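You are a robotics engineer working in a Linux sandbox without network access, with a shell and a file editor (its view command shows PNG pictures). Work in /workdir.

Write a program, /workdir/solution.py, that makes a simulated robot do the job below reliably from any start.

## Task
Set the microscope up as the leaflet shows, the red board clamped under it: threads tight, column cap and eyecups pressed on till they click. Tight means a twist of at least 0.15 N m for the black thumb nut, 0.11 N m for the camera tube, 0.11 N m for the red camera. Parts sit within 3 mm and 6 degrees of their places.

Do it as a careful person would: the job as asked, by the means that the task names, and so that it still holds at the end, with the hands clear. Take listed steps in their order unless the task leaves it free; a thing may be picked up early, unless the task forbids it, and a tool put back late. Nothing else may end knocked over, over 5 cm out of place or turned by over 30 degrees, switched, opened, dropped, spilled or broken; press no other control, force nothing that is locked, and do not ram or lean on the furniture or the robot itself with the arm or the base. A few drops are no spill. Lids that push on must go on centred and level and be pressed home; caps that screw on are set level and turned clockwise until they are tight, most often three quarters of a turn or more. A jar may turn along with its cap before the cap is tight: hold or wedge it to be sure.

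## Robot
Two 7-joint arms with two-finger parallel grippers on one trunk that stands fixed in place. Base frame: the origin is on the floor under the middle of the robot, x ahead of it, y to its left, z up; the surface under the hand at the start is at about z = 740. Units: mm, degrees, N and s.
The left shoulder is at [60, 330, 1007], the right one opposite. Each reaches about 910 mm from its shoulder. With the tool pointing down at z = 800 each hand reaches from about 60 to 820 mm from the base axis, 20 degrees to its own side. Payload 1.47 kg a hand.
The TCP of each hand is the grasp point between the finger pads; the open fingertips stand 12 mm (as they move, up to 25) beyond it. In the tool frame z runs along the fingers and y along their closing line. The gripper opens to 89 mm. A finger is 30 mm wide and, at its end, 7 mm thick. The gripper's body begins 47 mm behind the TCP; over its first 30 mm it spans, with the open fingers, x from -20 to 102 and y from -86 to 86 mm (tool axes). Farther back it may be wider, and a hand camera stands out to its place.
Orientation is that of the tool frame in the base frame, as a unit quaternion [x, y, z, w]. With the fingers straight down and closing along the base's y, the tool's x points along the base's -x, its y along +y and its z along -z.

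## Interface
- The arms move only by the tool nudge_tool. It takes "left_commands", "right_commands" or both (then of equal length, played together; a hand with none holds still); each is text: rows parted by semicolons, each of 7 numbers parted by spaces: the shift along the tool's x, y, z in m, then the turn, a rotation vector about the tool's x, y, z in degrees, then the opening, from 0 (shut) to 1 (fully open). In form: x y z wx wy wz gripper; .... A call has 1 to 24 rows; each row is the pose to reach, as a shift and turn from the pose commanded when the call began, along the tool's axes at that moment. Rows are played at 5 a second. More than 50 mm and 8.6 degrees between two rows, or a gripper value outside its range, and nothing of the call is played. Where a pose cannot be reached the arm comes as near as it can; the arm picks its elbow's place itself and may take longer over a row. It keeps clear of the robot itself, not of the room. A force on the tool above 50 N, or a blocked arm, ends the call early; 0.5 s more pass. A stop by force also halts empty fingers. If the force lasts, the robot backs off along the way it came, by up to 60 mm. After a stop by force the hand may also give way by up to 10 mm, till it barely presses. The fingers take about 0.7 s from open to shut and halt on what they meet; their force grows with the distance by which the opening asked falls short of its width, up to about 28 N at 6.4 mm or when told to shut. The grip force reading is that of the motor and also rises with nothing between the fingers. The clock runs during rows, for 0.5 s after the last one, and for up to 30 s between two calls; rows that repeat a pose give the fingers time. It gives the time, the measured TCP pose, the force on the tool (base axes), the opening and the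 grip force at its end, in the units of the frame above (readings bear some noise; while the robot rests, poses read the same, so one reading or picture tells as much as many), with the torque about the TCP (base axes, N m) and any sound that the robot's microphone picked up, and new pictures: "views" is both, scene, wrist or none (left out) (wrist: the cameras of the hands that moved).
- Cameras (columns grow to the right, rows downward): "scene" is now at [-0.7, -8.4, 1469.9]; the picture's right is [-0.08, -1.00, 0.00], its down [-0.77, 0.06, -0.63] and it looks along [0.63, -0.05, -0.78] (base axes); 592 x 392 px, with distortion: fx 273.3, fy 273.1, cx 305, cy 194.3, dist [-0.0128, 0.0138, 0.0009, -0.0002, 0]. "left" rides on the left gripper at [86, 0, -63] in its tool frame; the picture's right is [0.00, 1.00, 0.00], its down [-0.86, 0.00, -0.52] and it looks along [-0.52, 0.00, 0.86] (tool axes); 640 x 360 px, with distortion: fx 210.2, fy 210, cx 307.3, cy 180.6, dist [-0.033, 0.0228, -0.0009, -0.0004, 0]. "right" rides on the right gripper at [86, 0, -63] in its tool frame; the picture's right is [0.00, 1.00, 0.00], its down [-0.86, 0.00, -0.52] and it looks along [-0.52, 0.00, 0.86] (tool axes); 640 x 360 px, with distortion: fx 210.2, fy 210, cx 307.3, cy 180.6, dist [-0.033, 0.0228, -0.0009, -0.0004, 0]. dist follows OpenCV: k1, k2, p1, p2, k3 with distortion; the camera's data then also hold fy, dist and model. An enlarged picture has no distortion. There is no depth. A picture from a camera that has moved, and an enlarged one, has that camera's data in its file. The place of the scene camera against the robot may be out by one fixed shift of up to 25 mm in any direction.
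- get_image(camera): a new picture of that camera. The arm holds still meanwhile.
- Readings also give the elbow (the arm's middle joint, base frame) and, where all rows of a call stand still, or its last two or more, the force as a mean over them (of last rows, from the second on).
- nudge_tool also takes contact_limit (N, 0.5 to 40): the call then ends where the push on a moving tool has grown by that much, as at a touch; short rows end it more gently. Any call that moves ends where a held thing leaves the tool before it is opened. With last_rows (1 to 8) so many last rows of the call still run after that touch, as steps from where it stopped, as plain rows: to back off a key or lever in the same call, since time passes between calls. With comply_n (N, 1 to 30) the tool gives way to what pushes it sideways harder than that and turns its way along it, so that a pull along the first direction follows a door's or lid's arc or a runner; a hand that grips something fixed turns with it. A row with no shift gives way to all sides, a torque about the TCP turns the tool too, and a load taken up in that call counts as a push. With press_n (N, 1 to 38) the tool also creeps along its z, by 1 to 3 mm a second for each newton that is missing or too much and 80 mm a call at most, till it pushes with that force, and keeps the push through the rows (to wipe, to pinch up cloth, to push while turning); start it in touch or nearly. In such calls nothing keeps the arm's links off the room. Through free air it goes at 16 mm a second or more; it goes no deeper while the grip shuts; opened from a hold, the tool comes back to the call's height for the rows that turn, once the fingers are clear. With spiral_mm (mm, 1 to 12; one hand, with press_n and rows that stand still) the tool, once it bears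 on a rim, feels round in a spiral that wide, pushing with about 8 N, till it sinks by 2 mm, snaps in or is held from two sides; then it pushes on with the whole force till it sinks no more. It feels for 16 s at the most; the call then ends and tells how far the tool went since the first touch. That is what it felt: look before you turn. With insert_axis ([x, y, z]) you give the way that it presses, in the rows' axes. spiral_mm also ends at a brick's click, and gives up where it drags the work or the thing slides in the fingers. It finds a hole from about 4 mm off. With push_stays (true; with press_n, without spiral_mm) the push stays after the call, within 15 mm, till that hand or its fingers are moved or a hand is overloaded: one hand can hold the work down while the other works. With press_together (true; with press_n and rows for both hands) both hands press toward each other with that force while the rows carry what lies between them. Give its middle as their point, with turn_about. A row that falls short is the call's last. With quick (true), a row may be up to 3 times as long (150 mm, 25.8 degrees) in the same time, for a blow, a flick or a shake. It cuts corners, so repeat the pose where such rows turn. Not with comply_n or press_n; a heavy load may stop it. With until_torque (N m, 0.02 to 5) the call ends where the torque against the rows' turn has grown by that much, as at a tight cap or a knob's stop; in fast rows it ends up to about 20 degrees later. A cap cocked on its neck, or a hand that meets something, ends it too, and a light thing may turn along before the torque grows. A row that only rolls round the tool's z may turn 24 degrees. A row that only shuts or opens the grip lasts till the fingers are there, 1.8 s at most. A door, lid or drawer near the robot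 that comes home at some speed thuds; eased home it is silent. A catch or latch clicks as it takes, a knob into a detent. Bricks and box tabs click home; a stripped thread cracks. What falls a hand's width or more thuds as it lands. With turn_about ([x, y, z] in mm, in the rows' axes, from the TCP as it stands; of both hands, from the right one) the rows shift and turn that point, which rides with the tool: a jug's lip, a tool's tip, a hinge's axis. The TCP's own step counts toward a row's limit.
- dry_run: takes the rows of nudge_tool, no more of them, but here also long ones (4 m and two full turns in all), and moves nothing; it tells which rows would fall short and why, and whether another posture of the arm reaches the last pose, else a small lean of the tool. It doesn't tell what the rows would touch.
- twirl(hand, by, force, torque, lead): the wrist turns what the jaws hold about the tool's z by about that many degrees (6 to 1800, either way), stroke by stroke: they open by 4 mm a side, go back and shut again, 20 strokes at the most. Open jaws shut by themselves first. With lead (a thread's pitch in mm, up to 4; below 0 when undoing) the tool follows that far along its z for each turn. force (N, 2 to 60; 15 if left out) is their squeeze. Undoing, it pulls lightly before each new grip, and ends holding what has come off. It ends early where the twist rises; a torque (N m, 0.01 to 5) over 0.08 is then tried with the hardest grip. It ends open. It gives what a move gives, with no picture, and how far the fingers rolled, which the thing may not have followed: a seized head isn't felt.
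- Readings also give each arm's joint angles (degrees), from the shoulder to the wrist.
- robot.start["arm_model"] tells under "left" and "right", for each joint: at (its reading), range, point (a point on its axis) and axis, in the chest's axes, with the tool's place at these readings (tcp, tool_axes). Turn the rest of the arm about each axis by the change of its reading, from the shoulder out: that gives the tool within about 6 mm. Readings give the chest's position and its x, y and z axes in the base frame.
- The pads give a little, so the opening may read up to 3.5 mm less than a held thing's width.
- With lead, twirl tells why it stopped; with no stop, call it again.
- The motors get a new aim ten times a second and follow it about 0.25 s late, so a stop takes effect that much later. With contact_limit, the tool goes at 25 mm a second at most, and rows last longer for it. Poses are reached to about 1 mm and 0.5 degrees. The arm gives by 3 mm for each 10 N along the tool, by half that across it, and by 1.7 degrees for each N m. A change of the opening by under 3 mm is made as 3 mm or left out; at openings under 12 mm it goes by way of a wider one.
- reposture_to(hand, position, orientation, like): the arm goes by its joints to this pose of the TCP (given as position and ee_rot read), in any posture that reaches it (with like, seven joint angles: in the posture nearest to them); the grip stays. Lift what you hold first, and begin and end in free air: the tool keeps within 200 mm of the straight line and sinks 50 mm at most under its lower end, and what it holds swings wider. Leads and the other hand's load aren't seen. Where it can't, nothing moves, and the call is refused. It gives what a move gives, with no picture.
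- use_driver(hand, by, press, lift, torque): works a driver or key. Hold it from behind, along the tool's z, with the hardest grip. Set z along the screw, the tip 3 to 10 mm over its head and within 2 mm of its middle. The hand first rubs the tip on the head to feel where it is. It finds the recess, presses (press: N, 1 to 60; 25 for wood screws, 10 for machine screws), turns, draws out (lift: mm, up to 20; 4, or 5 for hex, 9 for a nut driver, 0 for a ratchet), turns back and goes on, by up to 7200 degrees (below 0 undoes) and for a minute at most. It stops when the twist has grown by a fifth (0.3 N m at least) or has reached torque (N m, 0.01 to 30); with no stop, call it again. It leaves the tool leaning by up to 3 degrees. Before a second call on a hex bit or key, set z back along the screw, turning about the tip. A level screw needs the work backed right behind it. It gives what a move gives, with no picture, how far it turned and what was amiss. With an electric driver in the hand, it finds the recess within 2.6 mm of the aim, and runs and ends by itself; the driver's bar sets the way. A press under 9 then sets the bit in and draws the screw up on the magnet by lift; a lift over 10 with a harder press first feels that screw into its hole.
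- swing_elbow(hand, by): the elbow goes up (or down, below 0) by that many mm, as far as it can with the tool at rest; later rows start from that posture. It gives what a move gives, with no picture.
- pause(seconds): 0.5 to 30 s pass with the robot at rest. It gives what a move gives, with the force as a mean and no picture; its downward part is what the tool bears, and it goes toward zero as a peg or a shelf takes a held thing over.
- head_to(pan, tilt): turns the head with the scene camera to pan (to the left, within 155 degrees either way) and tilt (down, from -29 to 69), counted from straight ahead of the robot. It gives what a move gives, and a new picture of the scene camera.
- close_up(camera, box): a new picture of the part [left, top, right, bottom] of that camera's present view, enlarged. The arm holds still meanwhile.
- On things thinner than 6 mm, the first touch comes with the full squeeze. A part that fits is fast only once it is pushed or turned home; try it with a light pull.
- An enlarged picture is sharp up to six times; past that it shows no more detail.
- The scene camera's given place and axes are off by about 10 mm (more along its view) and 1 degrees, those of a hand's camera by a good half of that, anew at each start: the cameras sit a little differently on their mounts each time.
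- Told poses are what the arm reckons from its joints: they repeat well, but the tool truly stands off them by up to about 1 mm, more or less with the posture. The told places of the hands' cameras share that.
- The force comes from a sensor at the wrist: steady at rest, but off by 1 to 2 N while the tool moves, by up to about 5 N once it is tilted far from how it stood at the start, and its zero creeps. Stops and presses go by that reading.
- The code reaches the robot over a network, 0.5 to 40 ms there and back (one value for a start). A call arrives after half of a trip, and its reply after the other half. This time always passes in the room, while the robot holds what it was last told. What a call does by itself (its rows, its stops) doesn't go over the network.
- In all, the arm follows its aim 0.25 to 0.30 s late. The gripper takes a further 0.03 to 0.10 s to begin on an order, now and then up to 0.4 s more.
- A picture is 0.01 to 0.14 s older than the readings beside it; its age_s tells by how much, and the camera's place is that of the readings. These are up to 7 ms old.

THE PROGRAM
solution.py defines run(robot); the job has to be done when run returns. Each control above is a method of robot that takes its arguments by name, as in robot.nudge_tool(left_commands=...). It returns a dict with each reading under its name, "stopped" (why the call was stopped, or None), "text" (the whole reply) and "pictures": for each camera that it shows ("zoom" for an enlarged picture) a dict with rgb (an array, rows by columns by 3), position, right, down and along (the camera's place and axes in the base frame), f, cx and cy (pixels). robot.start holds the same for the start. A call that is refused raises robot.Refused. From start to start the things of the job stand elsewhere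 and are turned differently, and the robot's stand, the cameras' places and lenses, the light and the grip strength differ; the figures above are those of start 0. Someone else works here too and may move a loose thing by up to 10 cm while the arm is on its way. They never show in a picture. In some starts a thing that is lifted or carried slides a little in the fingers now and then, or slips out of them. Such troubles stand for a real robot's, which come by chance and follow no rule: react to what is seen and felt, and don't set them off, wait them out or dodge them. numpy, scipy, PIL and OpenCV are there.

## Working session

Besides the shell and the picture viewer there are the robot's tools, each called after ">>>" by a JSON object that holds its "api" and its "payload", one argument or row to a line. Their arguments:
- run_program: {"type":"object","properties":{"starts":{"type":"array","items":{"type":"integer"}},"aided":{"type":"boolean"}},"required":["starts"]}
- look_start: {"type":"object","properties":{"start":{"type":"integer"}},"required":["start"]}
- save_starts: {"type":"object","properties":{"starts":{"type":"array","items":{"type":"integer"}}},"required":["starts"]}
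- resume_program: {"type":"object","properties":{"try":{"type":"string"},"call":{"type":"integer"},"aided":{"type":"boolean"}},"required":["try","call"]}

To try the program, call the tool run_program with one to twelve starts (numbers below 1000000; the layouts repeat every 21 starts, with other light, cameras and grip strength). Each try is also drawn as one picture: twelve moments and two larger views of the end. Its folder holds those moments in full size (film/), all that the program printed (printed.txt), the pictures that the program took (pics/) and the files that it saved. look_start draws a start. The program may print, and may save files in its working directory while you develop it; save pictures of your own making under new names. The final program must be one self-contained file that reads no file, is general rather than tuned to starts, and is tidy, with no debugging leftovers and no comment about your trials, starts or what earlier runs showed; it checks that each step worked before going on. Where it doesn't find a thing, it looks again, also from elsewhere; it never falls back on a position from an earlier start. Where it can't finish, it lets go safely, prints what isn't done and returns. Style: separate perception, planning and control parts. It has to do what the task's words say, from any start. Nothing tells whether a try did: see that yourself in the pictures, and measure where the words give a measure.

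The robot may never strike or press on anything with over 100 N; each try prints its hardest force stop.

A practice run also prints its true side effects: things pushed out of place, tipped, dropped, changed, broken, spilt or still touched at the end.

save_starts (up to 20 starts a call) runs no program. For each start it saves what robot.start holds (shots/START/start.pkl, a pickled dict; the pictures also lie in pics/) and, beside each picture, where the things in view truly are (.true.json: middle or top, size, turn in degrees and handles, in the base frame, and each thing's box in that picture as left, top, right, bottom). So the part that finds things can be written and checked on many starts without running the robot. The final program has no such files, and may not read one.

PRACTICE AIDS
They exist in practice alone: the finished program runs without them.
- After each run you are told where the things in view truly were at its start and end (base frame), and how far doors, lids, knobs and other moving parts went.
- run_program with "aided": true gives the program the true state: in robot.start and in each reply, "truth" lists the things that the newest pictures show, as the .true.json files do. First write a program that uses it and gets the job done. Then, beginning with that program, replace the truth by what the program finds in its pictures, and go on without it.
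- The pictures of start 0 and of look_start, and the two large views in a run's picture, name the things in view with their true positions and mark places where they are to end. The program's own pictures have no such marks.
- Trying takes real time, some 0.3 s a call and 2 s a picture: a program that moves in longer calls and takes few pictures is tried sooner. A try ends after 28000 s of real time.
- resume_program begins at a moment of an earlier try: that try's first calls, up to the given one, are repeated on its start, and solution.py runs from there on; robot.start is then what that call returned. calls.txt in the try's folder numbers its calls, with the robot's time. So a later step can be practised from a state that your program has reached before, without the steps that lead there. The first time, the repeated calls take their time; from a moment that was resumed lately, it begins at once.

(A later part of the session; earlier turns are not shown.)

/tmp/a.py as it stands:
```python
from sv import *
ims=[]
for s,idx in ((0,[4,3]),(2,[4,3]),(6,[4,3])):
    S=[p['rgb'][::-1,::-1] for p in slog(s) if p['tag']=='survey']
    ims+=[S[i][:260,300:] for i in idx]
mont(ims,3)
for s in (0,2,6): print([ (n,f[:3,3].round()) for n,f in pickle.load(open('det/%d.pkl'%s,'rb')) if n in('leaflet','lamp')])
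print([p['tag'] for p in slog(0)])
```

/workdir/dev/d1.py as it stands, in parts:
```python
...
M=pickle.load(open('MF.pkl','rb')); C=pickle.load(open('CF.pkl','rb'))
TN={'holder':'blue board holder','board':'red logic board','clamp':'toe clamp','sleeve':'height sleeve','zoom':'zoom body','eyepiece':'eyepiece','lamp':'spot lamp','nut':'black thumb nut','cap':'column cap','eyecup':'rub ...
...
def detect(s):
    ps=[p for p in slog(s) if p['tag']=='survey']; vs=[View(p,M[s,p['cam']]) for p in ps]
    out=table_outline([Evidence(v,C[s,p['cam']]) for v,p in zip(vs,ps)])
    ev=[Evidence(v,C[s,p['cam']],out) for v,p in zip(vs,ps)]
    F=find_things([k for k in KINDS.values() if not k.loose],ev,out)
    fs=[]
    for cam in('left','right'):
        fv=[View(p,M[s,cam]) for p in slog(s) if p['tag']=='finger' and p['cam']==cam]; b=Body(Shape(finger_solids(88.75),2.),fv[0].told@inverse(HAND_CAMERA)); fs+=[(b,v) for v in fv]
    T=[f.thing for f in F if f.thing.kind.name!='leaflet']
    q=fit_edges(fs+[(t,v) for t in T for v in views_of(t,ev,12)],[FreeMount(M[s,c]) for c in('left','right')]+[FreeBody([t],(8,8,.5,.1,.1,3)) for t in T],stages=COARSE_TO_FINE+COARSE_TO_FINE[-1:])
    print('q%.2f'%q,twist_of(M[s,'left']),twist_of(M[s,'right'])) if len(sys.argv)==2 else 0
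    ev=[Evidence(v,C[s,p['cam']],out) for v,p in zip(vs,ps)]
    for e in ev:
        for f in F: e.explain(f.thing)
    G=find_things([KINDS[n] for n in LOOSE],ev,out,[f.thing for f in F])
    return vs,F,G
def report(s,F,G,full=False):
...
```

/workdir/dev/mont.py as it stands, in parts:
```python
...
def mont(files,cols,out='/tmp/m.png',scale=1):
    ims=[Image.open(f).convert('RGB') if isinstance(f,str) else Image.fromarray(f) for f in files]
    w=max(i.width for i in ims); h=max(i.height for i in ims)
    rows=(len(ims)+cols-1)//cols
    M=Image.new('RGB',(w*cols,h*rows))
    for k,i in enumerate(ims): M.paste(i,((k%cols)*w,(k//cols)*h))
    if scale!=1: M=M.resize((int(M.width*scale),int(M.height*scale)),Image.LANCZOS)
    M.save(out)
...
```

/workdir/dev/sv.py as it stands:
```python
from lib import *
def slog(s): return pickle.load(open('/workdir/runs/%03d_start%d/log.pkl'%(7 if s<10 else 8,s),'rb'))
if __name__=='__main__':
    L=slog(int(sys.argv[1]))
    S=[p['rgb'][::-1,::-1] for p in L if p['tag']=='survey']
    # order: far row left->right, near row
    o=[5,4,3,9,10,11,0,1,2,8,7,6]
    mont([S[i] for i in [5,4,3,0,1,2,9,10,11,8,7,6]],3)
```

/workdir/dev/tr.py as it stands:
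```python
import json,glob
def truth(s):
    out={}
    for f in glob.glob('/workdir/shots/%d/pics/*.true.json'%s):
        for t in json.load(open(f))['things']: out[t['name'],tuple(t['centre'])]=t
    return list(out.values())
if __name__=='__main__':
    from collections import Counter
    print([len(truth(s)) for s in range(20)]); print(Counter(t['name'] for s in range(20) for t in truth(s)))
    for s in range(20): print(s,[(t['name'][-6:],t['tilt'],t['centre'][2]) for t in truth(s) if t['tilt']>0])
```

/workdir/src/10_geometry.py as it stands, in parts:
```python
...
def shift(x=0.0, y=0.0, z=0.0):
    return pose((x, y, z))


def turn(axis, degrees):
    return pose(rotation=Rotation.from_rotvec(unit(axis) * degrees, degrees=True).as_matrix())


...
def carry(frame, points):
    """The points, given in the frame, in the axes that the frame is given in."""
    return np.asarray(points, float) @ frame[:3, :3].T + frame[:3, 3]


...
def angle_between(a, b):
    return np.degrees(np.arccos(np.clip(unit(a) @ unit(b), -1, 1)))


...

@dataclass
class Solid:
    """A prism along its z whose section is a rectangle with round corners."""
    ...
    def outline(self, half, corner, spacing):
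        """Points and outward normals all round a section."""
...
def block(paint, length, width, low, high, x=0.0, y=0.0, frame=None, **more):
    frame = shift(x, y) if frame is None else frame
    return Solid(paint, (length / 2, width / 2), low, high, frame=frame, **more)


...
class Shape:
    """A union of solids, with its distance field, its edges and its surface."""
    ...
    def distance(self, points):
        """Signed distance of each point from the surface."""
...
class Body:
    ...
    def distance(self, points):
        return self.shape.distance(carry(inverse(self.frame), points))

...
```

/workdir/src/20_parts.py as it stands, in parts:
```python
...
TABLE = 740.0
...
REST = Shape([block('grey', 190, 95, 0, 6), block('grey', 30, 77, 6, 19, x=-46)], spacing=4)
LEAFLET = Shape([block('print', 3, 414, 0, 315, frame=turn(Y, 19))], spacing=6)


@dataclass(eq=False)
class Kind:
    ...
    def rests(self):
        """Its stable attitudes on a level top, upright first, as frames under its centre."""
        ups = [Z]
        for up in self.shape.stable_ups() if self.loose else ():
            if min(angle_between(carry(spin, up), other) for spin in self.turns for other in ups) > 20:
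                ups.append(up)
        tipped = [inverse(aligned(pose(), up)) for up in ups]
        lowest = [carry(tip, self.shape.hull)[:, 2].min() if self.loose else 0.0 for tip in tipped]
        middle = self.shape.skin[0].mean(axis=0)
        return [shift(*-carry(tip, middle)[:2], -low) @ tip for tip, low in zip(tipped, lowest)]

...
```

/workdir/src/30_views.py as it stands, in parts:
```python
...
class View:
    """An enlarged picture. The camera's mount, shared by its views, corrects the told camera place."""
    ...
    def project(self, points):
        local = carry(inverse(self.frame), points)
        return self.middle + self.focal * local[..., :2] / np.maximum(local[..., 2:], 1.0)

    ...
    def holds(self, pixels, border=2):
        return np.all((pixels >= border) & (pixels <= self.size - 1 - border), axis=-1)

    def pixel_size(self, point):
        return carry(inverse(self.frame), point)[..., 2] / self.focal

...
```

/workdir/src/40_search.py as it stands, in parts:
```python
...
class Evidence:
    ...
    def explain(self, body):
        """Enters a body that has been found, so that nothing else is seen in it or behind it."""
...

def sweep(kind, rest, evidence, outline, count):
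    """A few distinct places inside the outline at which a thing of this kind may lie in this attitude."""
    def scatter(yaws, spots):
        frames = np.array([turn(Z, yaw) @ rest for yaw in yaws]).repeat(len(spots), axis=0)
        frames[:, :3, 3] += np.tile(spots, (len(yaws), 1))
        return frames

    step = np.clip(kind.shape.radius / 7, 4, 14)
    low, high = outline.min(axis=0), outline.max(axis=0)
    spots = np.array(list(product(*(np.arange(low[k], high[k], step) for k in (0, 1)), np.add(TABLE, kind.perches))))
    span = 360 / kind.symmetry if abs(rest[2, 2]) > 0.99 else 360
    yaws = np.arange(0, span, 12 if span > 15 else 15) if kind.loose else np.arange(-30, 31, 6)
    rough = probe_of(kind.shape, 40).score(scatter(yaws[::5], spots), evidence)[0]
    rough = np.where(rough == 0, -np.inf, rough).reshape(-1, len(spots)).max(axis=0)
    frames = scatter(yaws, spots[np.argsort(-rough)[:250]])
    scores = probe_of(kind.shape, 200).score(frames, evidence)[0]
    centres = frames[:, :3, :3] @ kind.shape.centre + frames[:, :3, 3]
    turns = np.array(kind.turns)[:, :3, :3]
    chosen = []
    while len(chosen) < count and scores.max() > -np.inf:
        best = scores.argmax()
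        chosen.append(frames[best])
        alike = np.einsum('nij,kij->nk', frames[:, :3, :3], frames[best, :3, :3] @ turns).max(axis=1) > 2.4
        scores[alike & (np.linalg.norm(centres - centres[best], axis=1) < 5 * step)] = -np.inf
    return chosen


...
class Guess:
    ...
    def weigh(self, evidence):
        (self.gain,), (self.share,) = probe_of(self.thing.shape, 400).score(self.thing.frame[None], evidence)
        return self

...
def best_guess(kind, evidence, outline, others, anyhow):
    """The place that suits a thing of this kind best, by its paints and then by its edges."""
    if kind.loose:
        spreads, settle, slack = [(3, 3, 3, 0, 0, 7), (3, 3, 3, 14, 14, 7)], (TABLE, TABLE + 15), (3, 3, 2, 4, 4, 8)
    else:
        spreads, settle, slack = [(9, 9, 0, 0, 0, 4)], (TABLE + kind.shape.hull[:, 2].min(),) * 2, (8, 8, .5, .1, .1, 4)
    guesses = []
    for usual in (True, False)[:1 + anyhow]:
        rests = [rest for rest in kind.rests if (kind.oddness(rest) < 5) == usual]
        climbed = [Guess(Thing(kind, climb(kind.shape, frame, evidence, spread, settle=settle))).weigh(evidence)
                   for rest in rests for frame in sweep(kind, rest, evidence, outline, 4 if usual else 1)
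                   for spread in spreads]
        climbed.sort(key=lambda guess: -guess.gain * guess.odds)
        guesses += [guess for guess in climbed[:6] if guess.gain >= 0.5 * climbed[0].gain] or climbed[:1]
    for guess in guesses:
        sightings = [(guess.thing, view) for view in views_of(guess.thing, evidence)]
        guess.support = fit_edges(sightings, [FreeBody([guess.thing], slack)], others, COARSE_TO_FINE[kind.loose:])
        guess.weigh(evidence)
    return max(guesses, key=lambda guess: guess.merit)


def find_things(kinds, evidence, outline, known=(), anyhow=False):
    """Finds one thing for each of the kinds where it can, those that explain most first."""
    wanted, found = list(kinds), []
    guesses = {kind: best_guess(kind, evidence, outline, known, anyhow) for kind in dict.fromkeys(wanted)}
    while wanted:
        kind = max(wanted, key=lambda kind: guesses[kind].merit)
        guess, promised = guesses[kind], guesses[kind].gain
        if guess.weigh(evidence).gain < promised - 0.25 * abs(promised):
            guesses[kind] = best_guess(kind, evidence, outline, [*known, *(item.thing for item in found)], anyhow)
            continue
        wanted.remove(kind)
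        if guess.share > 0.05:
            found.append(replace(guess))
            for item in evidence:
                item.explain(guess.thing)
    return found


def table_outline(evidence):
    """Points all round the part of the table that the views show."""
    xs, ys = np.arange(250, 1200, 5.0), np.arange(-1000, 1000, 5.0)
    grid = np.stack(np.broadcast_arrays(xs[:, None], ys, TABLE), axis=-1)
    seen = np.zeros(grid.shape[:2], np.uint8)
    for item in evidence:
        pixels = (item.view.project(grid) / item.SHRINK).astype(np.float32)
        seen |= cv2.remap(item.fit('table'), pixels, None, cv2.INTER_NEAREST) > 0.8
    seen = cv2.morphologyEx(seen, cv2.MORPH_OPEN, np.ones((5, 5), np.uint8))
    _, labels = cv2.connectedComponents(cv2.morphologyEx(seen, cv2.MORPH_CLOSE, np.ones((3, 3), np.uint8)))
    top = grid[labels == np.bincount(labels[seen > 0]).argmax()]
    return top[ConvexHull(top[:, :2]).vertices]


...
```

View /tmp/m.png

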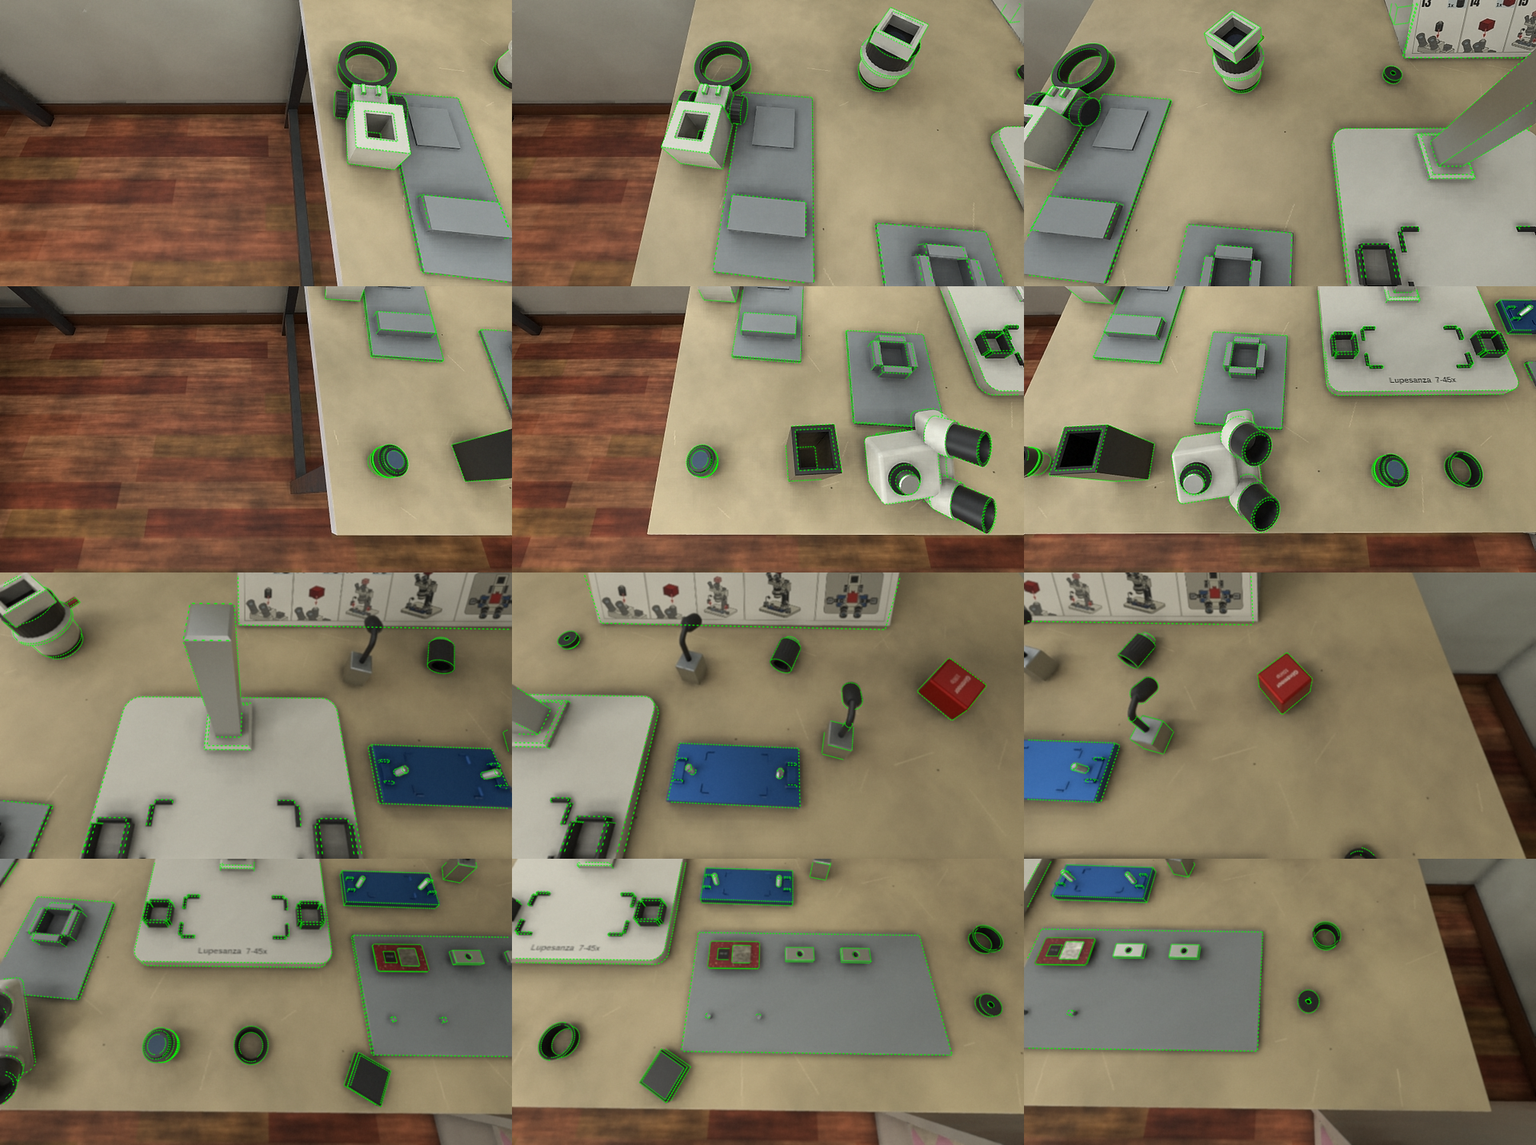

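```bash
cd /workdir/dev; cp /tmp/a.py t.py; python3 t.py; cat e5.py e6.py | head -90; cat ../runs/009_start1/printed.txt ../runs/010_start1/printed.txt | cut -c1-260 | head -60
```

```text
[('leaflet', array([ 848., -301.,  740.])), ('lamp', array([ 687., -413.,  740.])), ('lamp', array([ 925., -107.,  743.]))]
[('leaflet', array([ 873., -262.,  740.])), ('lamp', array([ 657., -429.,  740.])), ('lamp', array([935., -70., 743.]))]
[('leaflet', array([ 849., -287.,  740.])), ('lamp', array([918., -87., 739.])), ('lamp', array([805., -19., 741.]))]
['finger', 'finger', 'survey', 'survey', 'survey', 'survey', 'survey', 'survey', 'finger', 'finger', 'survey', 'survey', 'survey', 'survey', 'survey', 'survey', 'scene', 'scene', 'scene']
def wd(x,h):
    q=x.last[h+'_joint angles']; K=Kin(x.r.start,h); F,P,A=K.fk(q); return np.linalg.norm(P[4]-P[0])
def rep(x,h,T,tag):
    E=inv(T)@x.T(h)
    print(tag,'t%.1f'%x.last['time'],'err',np.round(x.T(h)[:3,3]-T[:3,3],1),np.round(Rot.from_matrix(E[:3,:3]).as_rotvec(degrees=True),1),'d %.0f'%wd(x,h),np.round(x.last[h+'_joint angles']).astype(int),np.round(x.last[h+'_elbow']).astype(int))
def run(robot):
    x=X(robot); x.park(); h='right'
    P=lambda r,z,yaw=0,a=25:down([60+r*np.cos(np.radians(a)),-330+r*np.sin(np.radians(a)),z],yaw)
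    for r in (560,590,605,620,630,640):
        T=P(r,1080); x.move(h,T); rep(x,h,T,'r%d'%r)
    print(x.last['text'][:200])
    T=P(615,1080); x.move(h,T); rep(x,h,T,'back')
    for yaw in (-90,-180,-270,-180,-90,0,50):
        T=P(615,1080,yaw); x.move(h,T,astep=22); rep(x,h,T,'yaw%d'%yaw)
    T=P(500,1080); x.move(h,T); rep(x,h,T,'in')
    for pitch,roll in ((30,0),(60,0),(30,30),(0,35),(0,-35)):
        T=pose([560,-150,1050],rot('x',roll)@rot('y',-pitch)@DOWN); x.move(h,T); rep(x,h,T,'p%d r%d'%(pitch,roll))
    h='right'
    x.move(h,down([430,-380,900])); 
    T=down([415,-380,775]); x.move(h,T,g=0); rep(x,h,T,'low')
    r=x.move(h,down([415,-380,750]),contact_limit=5); rep(x,h,T,'touch'); print(r['text'])
    r=x.call('nudge_tool',right_commands='0 0 0 0 0 0 0;0 0 0 0 0 0 0;0 0 0 0 0 0 0'); rep(x,h,T,'zero'); print(r['right_wrist_force'])
    r=x.call('nudge_tool',right_commands='0 0 0.003 0 0 0 0;0 0 0.003 0 0 0 0;0 0 0.003 0 0 0 0'); rep(x,h,T,'3mm'); print(r['right_wrist_force'])
    r=x.call('nudge_tool',right_commands='0 0 0 0 0 0 0;0 0 0 0 0 0 0;0 0 0 0 0 0 0'); rep(x,h,T,'zero'); print(r['right_wrist_force'])
    r=x.call('nudge_tool',right_commands='0 0 0 0 0 0 0;0 0 0 0 0 0 0;0 0 0 0 0 0 0',press_n=25); rep(x,h,T,'press'); print(r['text'])
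    r=x.call('nudge_tool',right_commands='0 0 0 0 0 0 0;0 0 0 0 0 0 0;0 0 0 0 0 0 0'); rep(x,h,T,'zero'); print(r['right_wrist_force'])
    r=x.call('nudge_tool',right_commands='0 0 -0.02 0 0 0 0'); rep(x,h,T,'up20'); print(r['right_wrist_force'])
    print([k for k in r])
def run(robot):
    x=X(robot); x.park(); h='right'
    T=down([600,-200,1000]); x.move(h,T)
    C=T.copy()
    def go(d,n=1,hold=0,tag='',**k):
        nonlocal C
        d=np.array(d,float); t=C[:3,:3].T@d
        fr=[i/n for i in range(1,n+1)]+[1]*hold
        r=x.call('nudge_tool',right_commands=';'.join(' '.join('%.6f'%v for v in [*(t*f/1000),0,0,0,1]) for f in fr),**k)
        C=pose(C[:3,3]+d,C[:3,:3])
        print(tag,d,n,hold,'t%.1f'%r['time'],np.round(x.T(h)[:3,3]-C[:3,3],1),np.round(Rot.from_matrix(x.T(h)[:3,:3]@C[:3,:3].T).as_rotvec(degrees=True),2),r['right_wrist_force'],r['right_elbow'][2])
    go([0,0,0]); go([0,0,0],1,5)
    for i in range(3): go([.3,0,0])
    for i in range(3): go([0,-.3,0])
    for i in range(3): go([-.5,0,0])
    go([0,0,-20]); go([0,0,-10],2); go([0,0,-10],2,contact_limit=5); go([0,0,-5],5,contact_limit=5); go([0,0,-2]);go([0,0,0],1,3)
    go([0,0,47],2); go([0,0,-47],2); go([0,0,-5]);go([0,0,-5]); go([-100,0,0],3); go([100,0,0],3); go([0,-100,0],3); go([0,100,0],3)
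    r=x.call('swing_elbow',hand=h,by=200); print(r['time'],r['right_elbow'],r['right_joint angles'],x.T(h)[:3,3]-C[:3,3],r['text'].split('\n')[-1])
    go([0,0,0]); go([-200,-200,-50],8); print(x.last['right_joint angles'])
    r=x.call('swing_elbow',hand=h,by=200); print(r['time'],r['right_elbow'],r['right_joint angles'],x.T(h)[:3,3]-C[:3,3],r['text'].split('\n')[-1])
    r=x.call('twirl',hand=h,by=400,force=15,torque=.15,lead=1); print(r['time'],r['right_joint angles'],r['text'].split('\n')[-1])
move right [ 568.  -93. 1080.] err 3.4 0.6 None
r560 t7.3 err [ 0.8  0.1 -3.3] [ 0.2  0.5 -0.2] d 584 [ 159  -32 -112   75  -30   92 -137] [ 238 -347 1245]
r590 t8.1 err [ 0.3 -0.3  0.2] [ 0.2 -0.2  0.3] d 609 [ 168  -38 -115   64  -34   97 -137] [ 264 -325 1224]
r605 t9.0 err [-0.1  0.   0.6] [-0.3  0.  -0.1] d 621 [ 173  -41 -117   57  -36   99 -138] [ 276 -311 1211]
r620 t9.9 err [ 0.1 -0.5 -0.9] [-0.2 -0.1 -0.2] d 635 [ 175  -55  -94   47  -61  110 -134] [ 306 -299 1171]
move right [ 631.  -64. 1080.] err 10.3 0.2 None
r630 t10.6 err [-9.2 -4.6 -0.8] [-0.1 -0.1  0. ] d 635 [ 175  -55  -94   47  -61  110 -134] [ 306 -299 1171]
move right [ 640.  -60. 1080.] err 19.7 0.2 None
r640 t11.4 err [-17.4  -9.1  -0.7] [-0.1 -0.1  0. ] d 635 [ 175  -55  -94   46  -61  110 -134] [ 306 -297 1171]
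time: 11.4
left_position: [280.1, 470.1, 1049.8]
left_ee_rot: [-0.001, 1.0, 0.0, 0.0]
left_wrist_force: [-0.2, 0.1, 0.1]
left_ft_torque: [-0.01, -0.04, 0.0]
left_grip_width: 88.8
left_grip_force: 0.1

back t12.2 err [-0.8  0.1 -0.4] [-0.1 -0.2  0. ] d 631 [ 173  -55  -93   50  -60  110 -133] [ 305 -308 1174]
yaw-90 t13.7 err [0.2 0.9 0.7] [ 0.  -0.2  0.3] d 632 [ 175  -51 -102   49  -53  107  -45] [ 299 -301 1182]
yaw-180 t15.3 err [ 0.4 -0.7 -0.9] [-0.1 -0.3  0. ] d 632 [ 176  -48 -110   49  -46  104   43] [ 292 -298 1190]
yaw-270 t16.8 err [-0.3  0.3  0.9] [ 0.1 -0.1 -0.2] d 630 [ 176  -46 -114   51  -42  102  132] [ 287 -299 1197]
yaw-180 t18.4 err [-0.3 -0.  -0.5] [-0.1  0.1 -0.5] d 631 [ 174  -51 -102   50  -52  106   45] [ 298 -304 1184]
yaw-90 t20.1 err [ 0.7 -0.5  0.3] [-0.1  0.2  0.4] d 632 [173 -54 -94  49 -60 110 -43] [ 305 -306 1174]
yaw0 t21.8 err [ 0.2 -0.2  0. ] [ 0.2  0.  -0.1] d 633 [ 174  -57  -88   48  -66  113 -132] [ 310 -303 1167]
move right [ 617.  -70. 1080.] err 3.2 3.5 None
yaw50 t23.5 err [-2.8  0.2 -1.6] [-0.3 -0.2  3.5] d 631 [ 175  -68  -65   50  -87  122 -175] [ 326 -305 1137]
in t25.2 err [ 0.3 -0.1  0.2] [-0.1 -0.5  0. ] d 550 [ 153  -75  -54   87  -74  125 -110] [ 325 -417 1111]
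p30 r0 t26.6 err [-0.4 -0.3  0.2] [ 0.5  0.2 -0. ] d 443 [ 137  -84  -55  117  -98  110 -111] [ 299 -496 1068]
p60 r0 t28.0 err [ 0.  -0.2 -0.5] [-0.3  0.1  0.3] d 333 [ 124  -88  -63  142 -127   96 -103] [ 261 -547 1040]
p30 r30 t29.7 err [ 0.7 -0.2  0.5] [ 0.3 -0.2 -0.2] d 403 [ 122  -98  -56  127  -95   85 -106] [ 255 -555  994]
p0 r35 t31.1 err [-0.7  0.3  0. ] [-0.  -0.1  0.2] d 506 [ 133  -96  -54  101  -68   97 -120] [ 293 -516 1010]
p0 r-35 t33.5 err [0.1 0.8 0.6] [ 0.1  0.3 -0.2] d 601 [ 171  -58  -87   68  -81  135 -127] [ 311 -315 1166]
low t38.2 err [ 0.6 -0.6  0.6] [ 0.1  0.3 -0.2] d 322 [  82  -95  -86  144  -90   96 -134] [  72 -627  987]
move right [ 415. -380.  750.] err 14.5 0.4 stopped in row 1 (right hand): the force on the tool changed by as much as was asked; the commanded pose now lies on the row's line, as far along as the tool got
touch t39.5 err [ -0.4  -0.8 -10.5] [ 0.2 -0.2 -0.2] d 319 [  81  -94  -88  145  -92   95 -134] [  68 -627  985]
time: 39.5
left_position: [280.1, 470.1, 1049.8]
left_ee_rot: [-0.001, 1.0, 0.0, 0.0]
left_wrist_force: [-0.1, -0.1, -0.1]
left_ft_torque: [0.01, 0.0, 0.0]
left_grip_width: 88.8
left_grip_force: 0.0
left_joint angles: [41.6, -68.7, -38.7, 135.8, -36.9, 104.3, -165.0]
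left_elbow: [-110.8, 526.0, 1152.0]
right_position: [414.6, -380.8, 764.5]
right_ee_rot: [-0.002, 1.0, -0.002, 0.002]
right_wrist_force: [-0.2, 0.3, 0.5]
right_ft_torque: [-0.01, -0.04, 0.0]
right_grip_width: 0.0
right_grip_force: 19.1
right_joint angles: [81.4, -94.5, -88.4, 144.7, -91.5, 94.6, -134.2]
right_elbow: [68.2, -627.1, 985.1]
right joints allow a turn about the tool's z of: [310.0, -40.0]
chest position: [0.1, 0.2, 1007.1]
chest axes: [[1.0, 0.0, 0.0], [0.0, 1.0, 0.0], [0.0, 0.0, 1.0]]
head pan, tilt: [-2.5, 48.2]
stopped in row 1 (right hand): the force on the tool changed by as much as was asked; the commanded pose now lies on the row's line, as far along as the tool got
zero t40.7 err [ -0.5  -0.9 -10.5] [ 0.2 -0.2 -0.2] d 318 [  81  -94  -88  145  -92   95 -134] [  68 -627  985]
[-0.1, 0.1, 0.2]
3mm t41.9 err [ -0.4  -0.9 -10.6] [ 0.2 -0.1 -0.2] d 319 [  82  -94  -88  145  -91   95 -134] [  69 -627  986]
```

View /tmp/m.png

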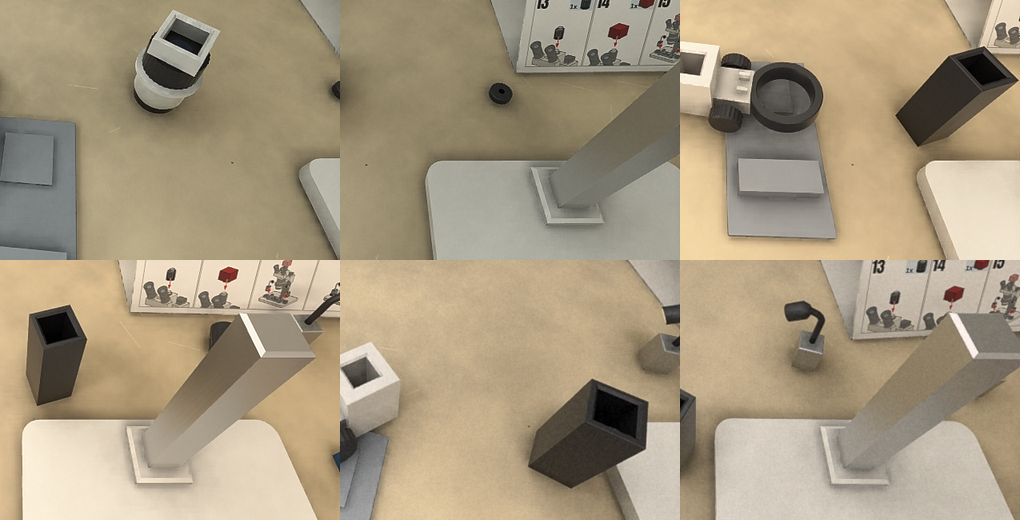

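```bash
cd /workdir/dev; cat ../runs/010_start1/printed.txt | cut -c1-200 | head -40; python3 - <<'E'
import pickle,numpy as np
np.set_printoptions(precision=2,suppress=True,linewidth=170)
s=pickle.load(open('/workdir/shots/0/start.pkl','rb'))
for h in('left','right'):
    m=s['arm_model'][h]
    for k,v in m.items(): print(h,k,np.array(v).tolist() if k!='axis' else np.round(v,2).tolist())
E
```

```text
 [0. 0. 0.] 1 0 t7.6 [ 0.7 -0.3 -2.3] [-0.34  0.    0.  ] [-0.2, 0.1, -0.1] 1230.9
 [0. 0. 0.] 1 5 t9.4 [ 0.7 -0.5 -2.4] [-0.34  0.    0.  ] [-0.2, 0.1, -0.3] 1230.9
 [0.3 0.  0. ] 1 0 t10.2 [ 0.4 -0.5 -2.4] [-0.34  0.    0.  ] [-0.2, 0.2, -0.1] 1230.9
 [0.3 0.  0. ] 1 0 t10.9 [ 1.1 -0.8 -2.6] [-0.34  0.11  0.  ] [-0.2, 0.0, 0.1] 1229.9
 [0.3 0.  0. ] 1 0 t11.7 [ 0.9 -0.8 -2.4] [-0.34  0.    0.  ] [-0.2, 0.0, 0.1] 1229.9
 [ 0.  -0.3  0. ] 1 0 t12.4 [ 0.9 -0.5 -2.4] [-0.34  0.    0.  ] [-0.2, -0.1, 0.0] 1229.9
 [ 0.  -0.3  0. ] 1 0 t13.2 [ 0.8 -1.2 -2.3] [-0.34  0.    0.  ] [-0.3, 0.0, 0.0] 1230.0
 [ 0.  -0.3  0. ] 1 0 t14.0 [ 0.7 -0.6 -2.3] [-0.34  0.    0.  ] [-0.3, 0.0, 0.2] 1230.0
 [-0.5  0.   0. ] 1 0 t14.7 [ 1.2 -0.6 -2.3] [-0.34  0.    0.  ] [-0.1, 0.1, 0.0] 1230.0
 [-0.5  0.   0. ] 1 0 t15.5 [ 0.8 -0.7 -2.3] [-0.34  0.    0.  ] [-0.1, 0.2, 0.0] 1231.1
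 [-0.5  0.   0. ] 1 0 t16.3 [ 1.3 -0.7 -2.4] [-0.34  0.    0.  ] [-0.2, 0.1, 0.0] 1231.1
 [  0.   0. -20.] 1 0 t17.2 [ 0.1 -1.3 -3.5] [-0.34  0.34 -0.11] [0.0, -0.2, 0.2] 1227.1
 [  0.   0. -10.] 2 0 t18.1 [ 0.9 -1.  -2.7] [-0.23  0.34 -0.11] [-0.2, 0.1, 0.1] 1225.0
 [  0.   0. -10.] 2 0 t19.1 [-0.3 -1.1 -3.6] [-0.34  0.46 -0.11] [-0.5, 0.1, 0.0] 1221.9
 [ 0.  0. -5.] 5 0 t20.7 [ 0.7 -0.8 -2.5] [-0.34  0.34 -0.11] [-0.2, 0.1, 0.1] 1220.8
 [ 0.  0. -2.] 1 0 t21.4 [ 0.8 -0.4 -2.6] [-0.34  0.34 -0.11] [-0.2, 0.0, 0.1] 1221.0
 [0. 0. 0.] 1 3 t22.8 [ 0.8 -0.3 -2.5] [-0.34  0.34 -0.11] [0.0, -0.3, 0.1] 1221.0
 [ 0.  0. 47.] 2 0 t23.8 [ 0.4 -1.2 -3.3] [-0.34  0.34 -0.11] [0.0, -0.3, -0.5] 1231.1
 [  0.   0. -47.] 2 0 t24.8 [ 0.2 -1.3 -3.3] [-0.23  0.46 -0.11] [0.2, 0.0, 0.2] 1221.1
 [ 0.  0. -5.] 1 0 t25.5 [-0.2 -0.9 -2.3] [-0.34  0.34 -0.11] [-0.3, 0.1, 0.1] 1220.0
 [ 0.  0. -5.] 1 0 t26.3 [ 0.1 -0.8 -2.6] [-0.34  0.34 -0.11] [-0.2, 0.0, 0.1] 1219.0
 [-100.    0.    0.] 3 0 t27.6 [ 0.4 -0.6 -2.9] [-0.46  0.23 -0.11] [0.1, -0.1, 0.2] 1257.0
 [100.   0.   0.] 3 0 t28.9 [ 0.9 -1.3 -2.3] [-0.23  0.46 -0.11] [-0.1, 0.0, 0.1] 1220.9
 [   0. -100.    0.] 3 0 t30.9 [ 0.9  0.  -2.1] [-0.34  0.34 -0.11] [-0.2, -0.2, 0.1] 1228.0
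 [  0. 100.   0.] 3 0 t32.0 [ 1.3 -1.  -2.9] [-0.46  0.34 -0.23] [-0.1, -0.2, -0.2] 1222.0
33.6 [204.1, -328.1, 1268.1] [172.0, -19.4, -155.1, 98.3, -9.1, 64.6, -160.3] [ 1.   0.4 -2.6] head pan, tilt: [-2.5, 48.2]
 [0. 0. 0.] 1 0 t35.1 [ 1.  -0.9 -2.9] [-0.34  0.34 -0.11] [-0.1, 0.3, 0.2] 1268.1
 [-200. -200.  -50.] 8 0 t39.3 [ 1.  -0.3 -0.8] [-0.34  0.34 -0.11] [-0.2, -0.1, 0.1] 1154.0
[69.9, -63.6, -69.2, 142.5, -58.1, 81.3, -145.2]
40.8 [9.1, -414.0, 1288.0] [35.7, -25.0, -46.2, 147.0, -22.8, 53.4, -173.5] [ 1.1 -0.9 -1.2] head pan, tilt: [-2.5, 48.2]
43.5 [35.9, -25.0, -46.4, 147.0, -22.9, 53.4, -173.4] stopped: the jaws are shut, and hold nothing
left at [52.07, -32.34, -17.62, 122.05, -9.32, 89.09, -142.83]
left range [[-175.0, 175.0], [-116.0, 118.0], [-175.0, 175.0], [-3.0, 181.0], [-175.0, 175.0], [-95.0, 178.0], [-175.0, 175.0]]
left point [[60.0, 330.0, 0.0], [60.0, 330.0, 0.0], [-36.3, 453.6, 247.6], [2.2, 430.1, 274.3], [283.5, 232.2, 345.2], [283.5, 232.2, 345.2], [344.0, 186.3, 248.2]]
left axis [[0.0, 0.0, -1.0], [0.79, 0.61, 0.0], [0.33, -0.42, -0.84], [0.59, 0.79, -0.16], [-0.8, 0.6, 0.02], [0.6, 0.8, 0.0], [0.0, -0.0, 1.0]]
left slides [False, False, False, False, False, False, False]
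left tcp [344.0, 186.3, 98.4]
left tool_axes [[-1.0, 0.0005, 0.0004], [0.0005, 1.0, 0.0002], [-0.0004, 0.0002, -1.0]]
right at [83.02, -19.95, -50.81, 120.86, -16.08, 72.59, -140.83]
right range [[-175.0, 175.0], [-116.0, 118.0], [-175.0, 175.0], [-3.0, 181.0], [-175.0, 175.0], [-95.0, 178.0], [-175.0, 175.0]]
right point [[60.0, -330.0, 0.0], [60.0, -330.0, 0.0], [47.9, -429.3, 275.4], [92.0, -403.2, 286.7], [377.4, -200.9, 256.1], [377.4, -200.9, 256.1], [436.7, -153.1, 159.3]]
right axis [[0.0, 0.0, 1.0], [-0.99, 0.12, 0.0], [-0.04, -0.34, 0.94], [-0.54, 0.8, 0.26], [0.74, 0.6, -0.3], [-0.63, 0.78, -0.0], [0.0, 0.0, -1.0]]
right slides [False, False, False, False, False, False, False]
right tcp [437.0, -152.9, 9.5]
right tool_axes [[-1.0, 0.0054, -0.0018], [0.0054, 1.0, 0.0014], [0.0018, 0.0014, -1.0]]
```

```bash
cd /workdir; python3 - <<'E'
import re
p='src/20_parts.py'; s=open(p).read()
s=s.replace("""LEAFLET = Shape([block('print', 3, 414, 0, 315, frame=turn(Y, 19))], spacing=6)""",
"""LEAFLET = Shape([
    block('print', 3, 414, 0, 315, frame=turn(Y, 19)),
    block('print', 120, 414, 0, 150, frame=turn(Y, 19) @ shift(61.5), crisp=False)], spacing=6)""")
s=s.replace("""            if min(angle_between(carry(spin, up), other) for spin in self.turns for other in ups) > 20:
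                ups.append(up)""","""            if min(angle_between(carry(spin, up), other) for spin in self.turns for other in ups) > 35:
                ups.append(up)""") if 0 else s
open(p,'w').write(s)
p='src/40_search.py'; s=open(p).read()
s=s.replace("def sweep(kind, rest, evidence, outline, count):","def sweep(kind, rest, evidence, outline, others, count):")
s=s.replace("""    spots = np.array(list(product(*(np.arange(low[k], high[k], step) for k in (0, 1)), np.add(TABLE, kind.perches))))
""","""    spots = np.array(list(product(*(np.arange(low[k], high[k], step) for k in (0, 1)), np.add(TABLE, kind.perches))))
    spots = spots[inside(outline, spots) > 5]
    for other in others:
        spots = spots[other.distance(spots + 12 * Z) > 0]
""")
s=s.replace("sweep(kind, rest, evidence, outline, 4 if usual else 1)","sweep(kind, rest, evidence, outline, others, 4 if usual else 1)")
open(p,'w').write(s)
p='src/10_geometry.py'; s=open(p).read()
s=s.replace('''@dataclass
class Solid:''','''def inside(outline, points):
    """How far each point lies inside the convex outline, seen from above."""
    sides = ConvexHull(outline[:, :2]).equations
    return -(points[..., :2] @ sides[:, :2].T + sides[:, 2]).max(axis=-1)


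@dataclass
class Solid:''')
open(p,'w').write(s)
p='dev/d1.py'; s=open(p).read()
s=s.replace("    return vs,F,G","    pickle.dump(out,open('/workdir/dev/det/o%d.pkl'%s,'wb'))\n    return vs,F,G")
open(p,'w').write(s)
E
cd dev; export OMP_NUM_THREADS=1 OPENBLAS_NUM_THREADS=1; (python3 d1.py 0 1 2 3 4 5 6 7 8 9 > /tmp/da.txt 2>&1 &) ; python3 d1.py 10 11 12 13 14 15 16 17 18 19 > /tmp/db.txt 2>&1; sleep 20; cat /tmp/da.txt /tmp/db.txt
```

```text
0 5 19 lamp(781,-247,786) e1 t1/0 s0.17 q0.52
  47s 1 5 18 eyepiece(482,451,765) e4 t9/0 s0.24 q0.36; nut(800,-321,754) e204 t23/0 s0.58 q0.18
  28s 2 5 18 
  28s 3 5 19 nest(573,140,751) e0 t0/- s0.23 q0.30
  26s 4 5 19 eyepiece(605,-685,764) e554 t42/0 s0.28 q0.15
  28s 5 5 19 nut(439,-358,747) e4 t0/47 s0.49 q0.31
  39s 6 5 19 nest(543,187,750) e0 t0/- s0.21 q0.31; zoom(449,68,793) e11 t0/0 s0.36 q0.56; lamp(808,-7,787) e2 t0/0 s0.18 q0.57; lamp(777,-174,786) e2 t1/0 s0.12 q0.65
  30s 7 5 19 sleeve(707,124,796) e2 t5/0 s0.39 q0.18
  31s 8 5 19 leaflet(937,-260,869) e0 t0/- s0.40 q0.31
  32s 9 5 19 lamp(671,-633,787) e521 t4/0 s0.08 q0.19
  33s 10 5 19 zoom(705,225,794) e9 t0/0 s0.37 q0.57; cap(473,-186,751) e2 t4/13 s0.44 q0.44; nut(805,-248,749) e251 t1/0 s0.57 q0.23; tube(384,-611,761) e0 t91/- s0.26 q0.30
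  47s 11 5 19 nest(546,292,751) e0 t0/- s0.20 q0.36; nut(479,45,758) e80 t15/0 s0.55 q0.20; tube(480,45,754) e0 t93/- s0.14 q0.61
  28s 12 5 19 sleeve(843,169,794) e3 t0/0 s0.48 q0.24; lamp(795,-171,785) e2 t1/0 s0.20 q0.49; eyecup(771,-34,754) e0 t27/0 s0.50 q0.20; tube(447,-331,761) e0 t4/- s0.26 q0.19
  28s 13 5 19 leaflet(934,-162,869) e0 t0/- s0.41 q0.31; rest(704,484,748) e0 t0/- s0.10 q0.53; cap(507,-430,750) e2 t1/11 s0.53 q0.41; nut(813,86,753) e131 t1/0 s0.59 q0.16; tube(824,90,754) e0 t91/- s0.16 q0.57
  29s 14 5 19 nut(612,-444,760) e239 t0/0 s0.56 q0.15; tube(603,-446,755) e0 t91/- s0.11 q0.53; lamp(806,-91,786) e1 t1/0 s0.11 q0.52; clamp(558,-310,756) e1 t156/0 s0.31 q0.56
  30s 15 5 19 
  35s 16 5 19 lamp(372,-650,792) e300 t21/0 s0.17 q0.12
  30s 17 5 19 leaflet(936,-171,869) e0 t0/- s0.43 q0.28; lamp(792,11,785) e1 t1/0 s0.19 q0.49
  31s 18 5 19 rest(707,452,748) e0 t0/- s0.09 q0.50; lamp(821,-300,785) e3 t0/0 s0.17 q0.68; lamp(810,-20,787) e2 t0/0 s0.17 q0.59; clamp(791,-627,744) e411 t3/0 s0.24 q0.23
  32s 19 5 19 zoom(699,170,793) e10 t0/0 s0.40 q0.49; lamp(814,-141,784) e3 t0/0 s0.18 q0.63; nut(589,-392,746) e3 t7/28 s0.46 q0.37
  29s 
```

```bash
cd /workdir; python3 - <<'E'
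p='src/40_search.py'; s=open(p).read()
a=s.index("def find_things("); b=s.index("def table_outline")
s=s[:a]+'''def find_things(kinds, evidence, outline, known=(), anyhow=False):
    """Finds one thing for each of the kinds where it can, those that explain most first."""
    wanted, found, guesses = list(kinds), [], {}
    hopes = dict.fromkeys(wanted, np.inf)
    while wanted:
        kind = max(wanted, key=lambda kind: guesses[kind].merit if kind in guesses else 0.6 * hopes[kind])
        if kind not in guesses:
            guesses[kind] = best_guess(kind, evidence, outline, [*known, *(item.thing for item in found)], anyhow)
            hopes[kind] = guesses[kind].gain
            continue
        wanted.remove(kind)
        guess = guesses.pop(kind)
        if guess.share > 0.05 and guess.support > 0.1:
            found.append(guess)
            for item in evidence:
                item.explain(guess.thing)
            guesses = {kind: other for kind, other in guesses.items()
                       if other.weigh(evidence).gain >= hopes[kind] - 0.25 * abs(hopes[kind])}
    return found


'''+s[b:]
open(p,'w').write(s)
E
cd dev; export OMP_NUM_THREADS=1 OPENBLAS_NUM_THREADS=1; (python3 d1.py 0 1 2 3 4 5 6 7 8 9 > /tmp/da.txt 2>&1 &) ; python3 d1.py 10 11 12 13 14 15 16 17 18 19 > /tmp/db.txt 2>&1; sleep 15; cat /tmp/da.txt /tmp/db.txt
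```

```text
0 5 19 lamp(781,-247,786) e1 t1/0 s0.17 q0.52
  44s 1 5 19 eyepiece(482,451,765) e4 t9/0 s0.24 q0.36
  33s 2 5 18 
  36s 3 5 19 nest(573,140,751) e0 t0/- s0.23 q0.30
  27s 4 5 19 eyepiece(529,365,763) e2 t1/0 s0.18 q0.46
  29s 5 5 19 nut(439,-358,747) e4 t0/47 s0.49 q0.31
  32s 6 5 19 nest(543,187,750) e0 t0/- s0.21 q0.31; zoom(449,68,793) e11 t0/0 s0.36 q0.56; lamp(808,-7,787) e2 t0/0 s0.18 q0.57; lamp(777,-174,786) e2 t1/0 s0.12 q0.65
  29s 7 5 19 sleeve(707,124,796) e2 t5/0 s0.39 q0.18
  35s 8 5 19 leaflet(937,-260,869) e0 t0/- s0.40 q0.31
  33s 9 5 19 lamp(671,-633,787) e521 t4/0 s0.08 q0.19
  34s 10 5 19 zoom(705,225,794) e9 t0/0 s0.37 q0.57; cap(473,-186,751) e2 t4/13 s0.44 q0.44
  50s 11 5 19 nest(546,292,751) e0 t0/- s0.20 q0.36
  32s 12 5 19 sleeve(843,169,794) e3 t0/0 s0.48 q0.24; lamp(795,-171,785) e2 t1/0 s0.20 q0.49
  32s 13 5 19 leaflet(934,-162,869) e0 t0/- s0.41 q0.31; rest(704,484,748) e0 t0/- s0.10 q0.53; cap(507,-430,750) e2 t0/11 s0.54 q0.41; nut(427,-324,746) e3 t2/47 s0.50 q0.33
  32s 14 5 19 lamp(806,-91,786) e1 t1/0 s0.11 q0.52; clamp(558,-310,756) e1 t156/0 s0.31 q0.56
  32s 15 5 19 
  33s 16 5 19 lamp(372,-650,792) e300 t21/0 s0.17 q0.12
  30s 17 5 19 leaflet(936,-171,869) e0 t0/- s0.43 q0.28; lamp(792,11,785) e1 t1/0 s0.19 q0.49
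  33s 18 5 19 rest(707,452,748) e0 t0/- s0.09 q0.50; lamp(821,-300,785) e3 t0/0 s0.17 q0.68; lamp(810,-20,787) e2 t0/0 s0.17 q0.59; clamp(791,-627,744) e411 t3/0 s0.24 q0.23
  35s 19 5 19 zoom(699,170,793) e10 t0/0 s0.40 q0.49; lamp(814,-141,784) e3 t0/0 s0.18 q0.63; nut(589,-392,746) e3 t7/28 s0.46 q0.37
  34s 
```

```bash
cd /workdir/dev; cat > t.py <<'E'
from d1 import *
ims=[]
for s,n in ((2,'lamp'),(9,'lamp'),(16,'lamp'),(18,'clamp'),(5,'nut'),(13,'nut'),(19,'nut'),(13,'cap')):
    D=pickle.load(open('det/%d.pkl'%s,'rb'))
    ts=[t for t in truth(s) if t['name']==TN[n]]
    def miss(t): return min(np.linalg.norm(carry(f,KINDS[m].shape.centre)-t['centre']) for m,f in D if m==n)+t['tilt']
    t=max(ts,key=miss); print(s,n,t['centre'],t['tilt'],t['yaw'])
    ps=[p for p in slog(s) if p['tag']=='survey']; vs=[View(p,M[s,p['cam']]) for p in ps]
    vs=[v for v in vs if v.holds(v.project(np.array(t['centre'],float)),-10)]
    vs.sort(key=lambda v:v.pixel_size(np.array(t['centre'],float)))
    for v in (vs+vs+vs)[:3]:
        u=v.project(np.array(t['centre'],float)); k=3 if n in('nut','cap','clamp') else 1.3
        ims.append(cv2.warpAffine(v.rgb,np.array([[k,0,90-k*u[0]],[0,k,90-k*u[1]]]),(180,180))[::-1,::-1].copy())
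mont(ims,6)
E
python3 t.py
```

```text
2 lamp [833.0, -246.0, 787.0] 0 -89.0
9 lamp [825.0, -56.0, 787.0] 0 -114.0
16 lamp [804.0, -442.0, 787.0] 0 163.0
18 clamp [542.0, -240.0, 757.0] 0 -96.0
5 nut [442.0, -358.0, 750.0] 47 27.0
13 nut [427.0, -324.0, 750.0] 47 -27.0
19 nut [589.0, -391.0, 749.0] 28 163.0
13 cap [507.0, -429.0, 752.0] 11 72.0
```

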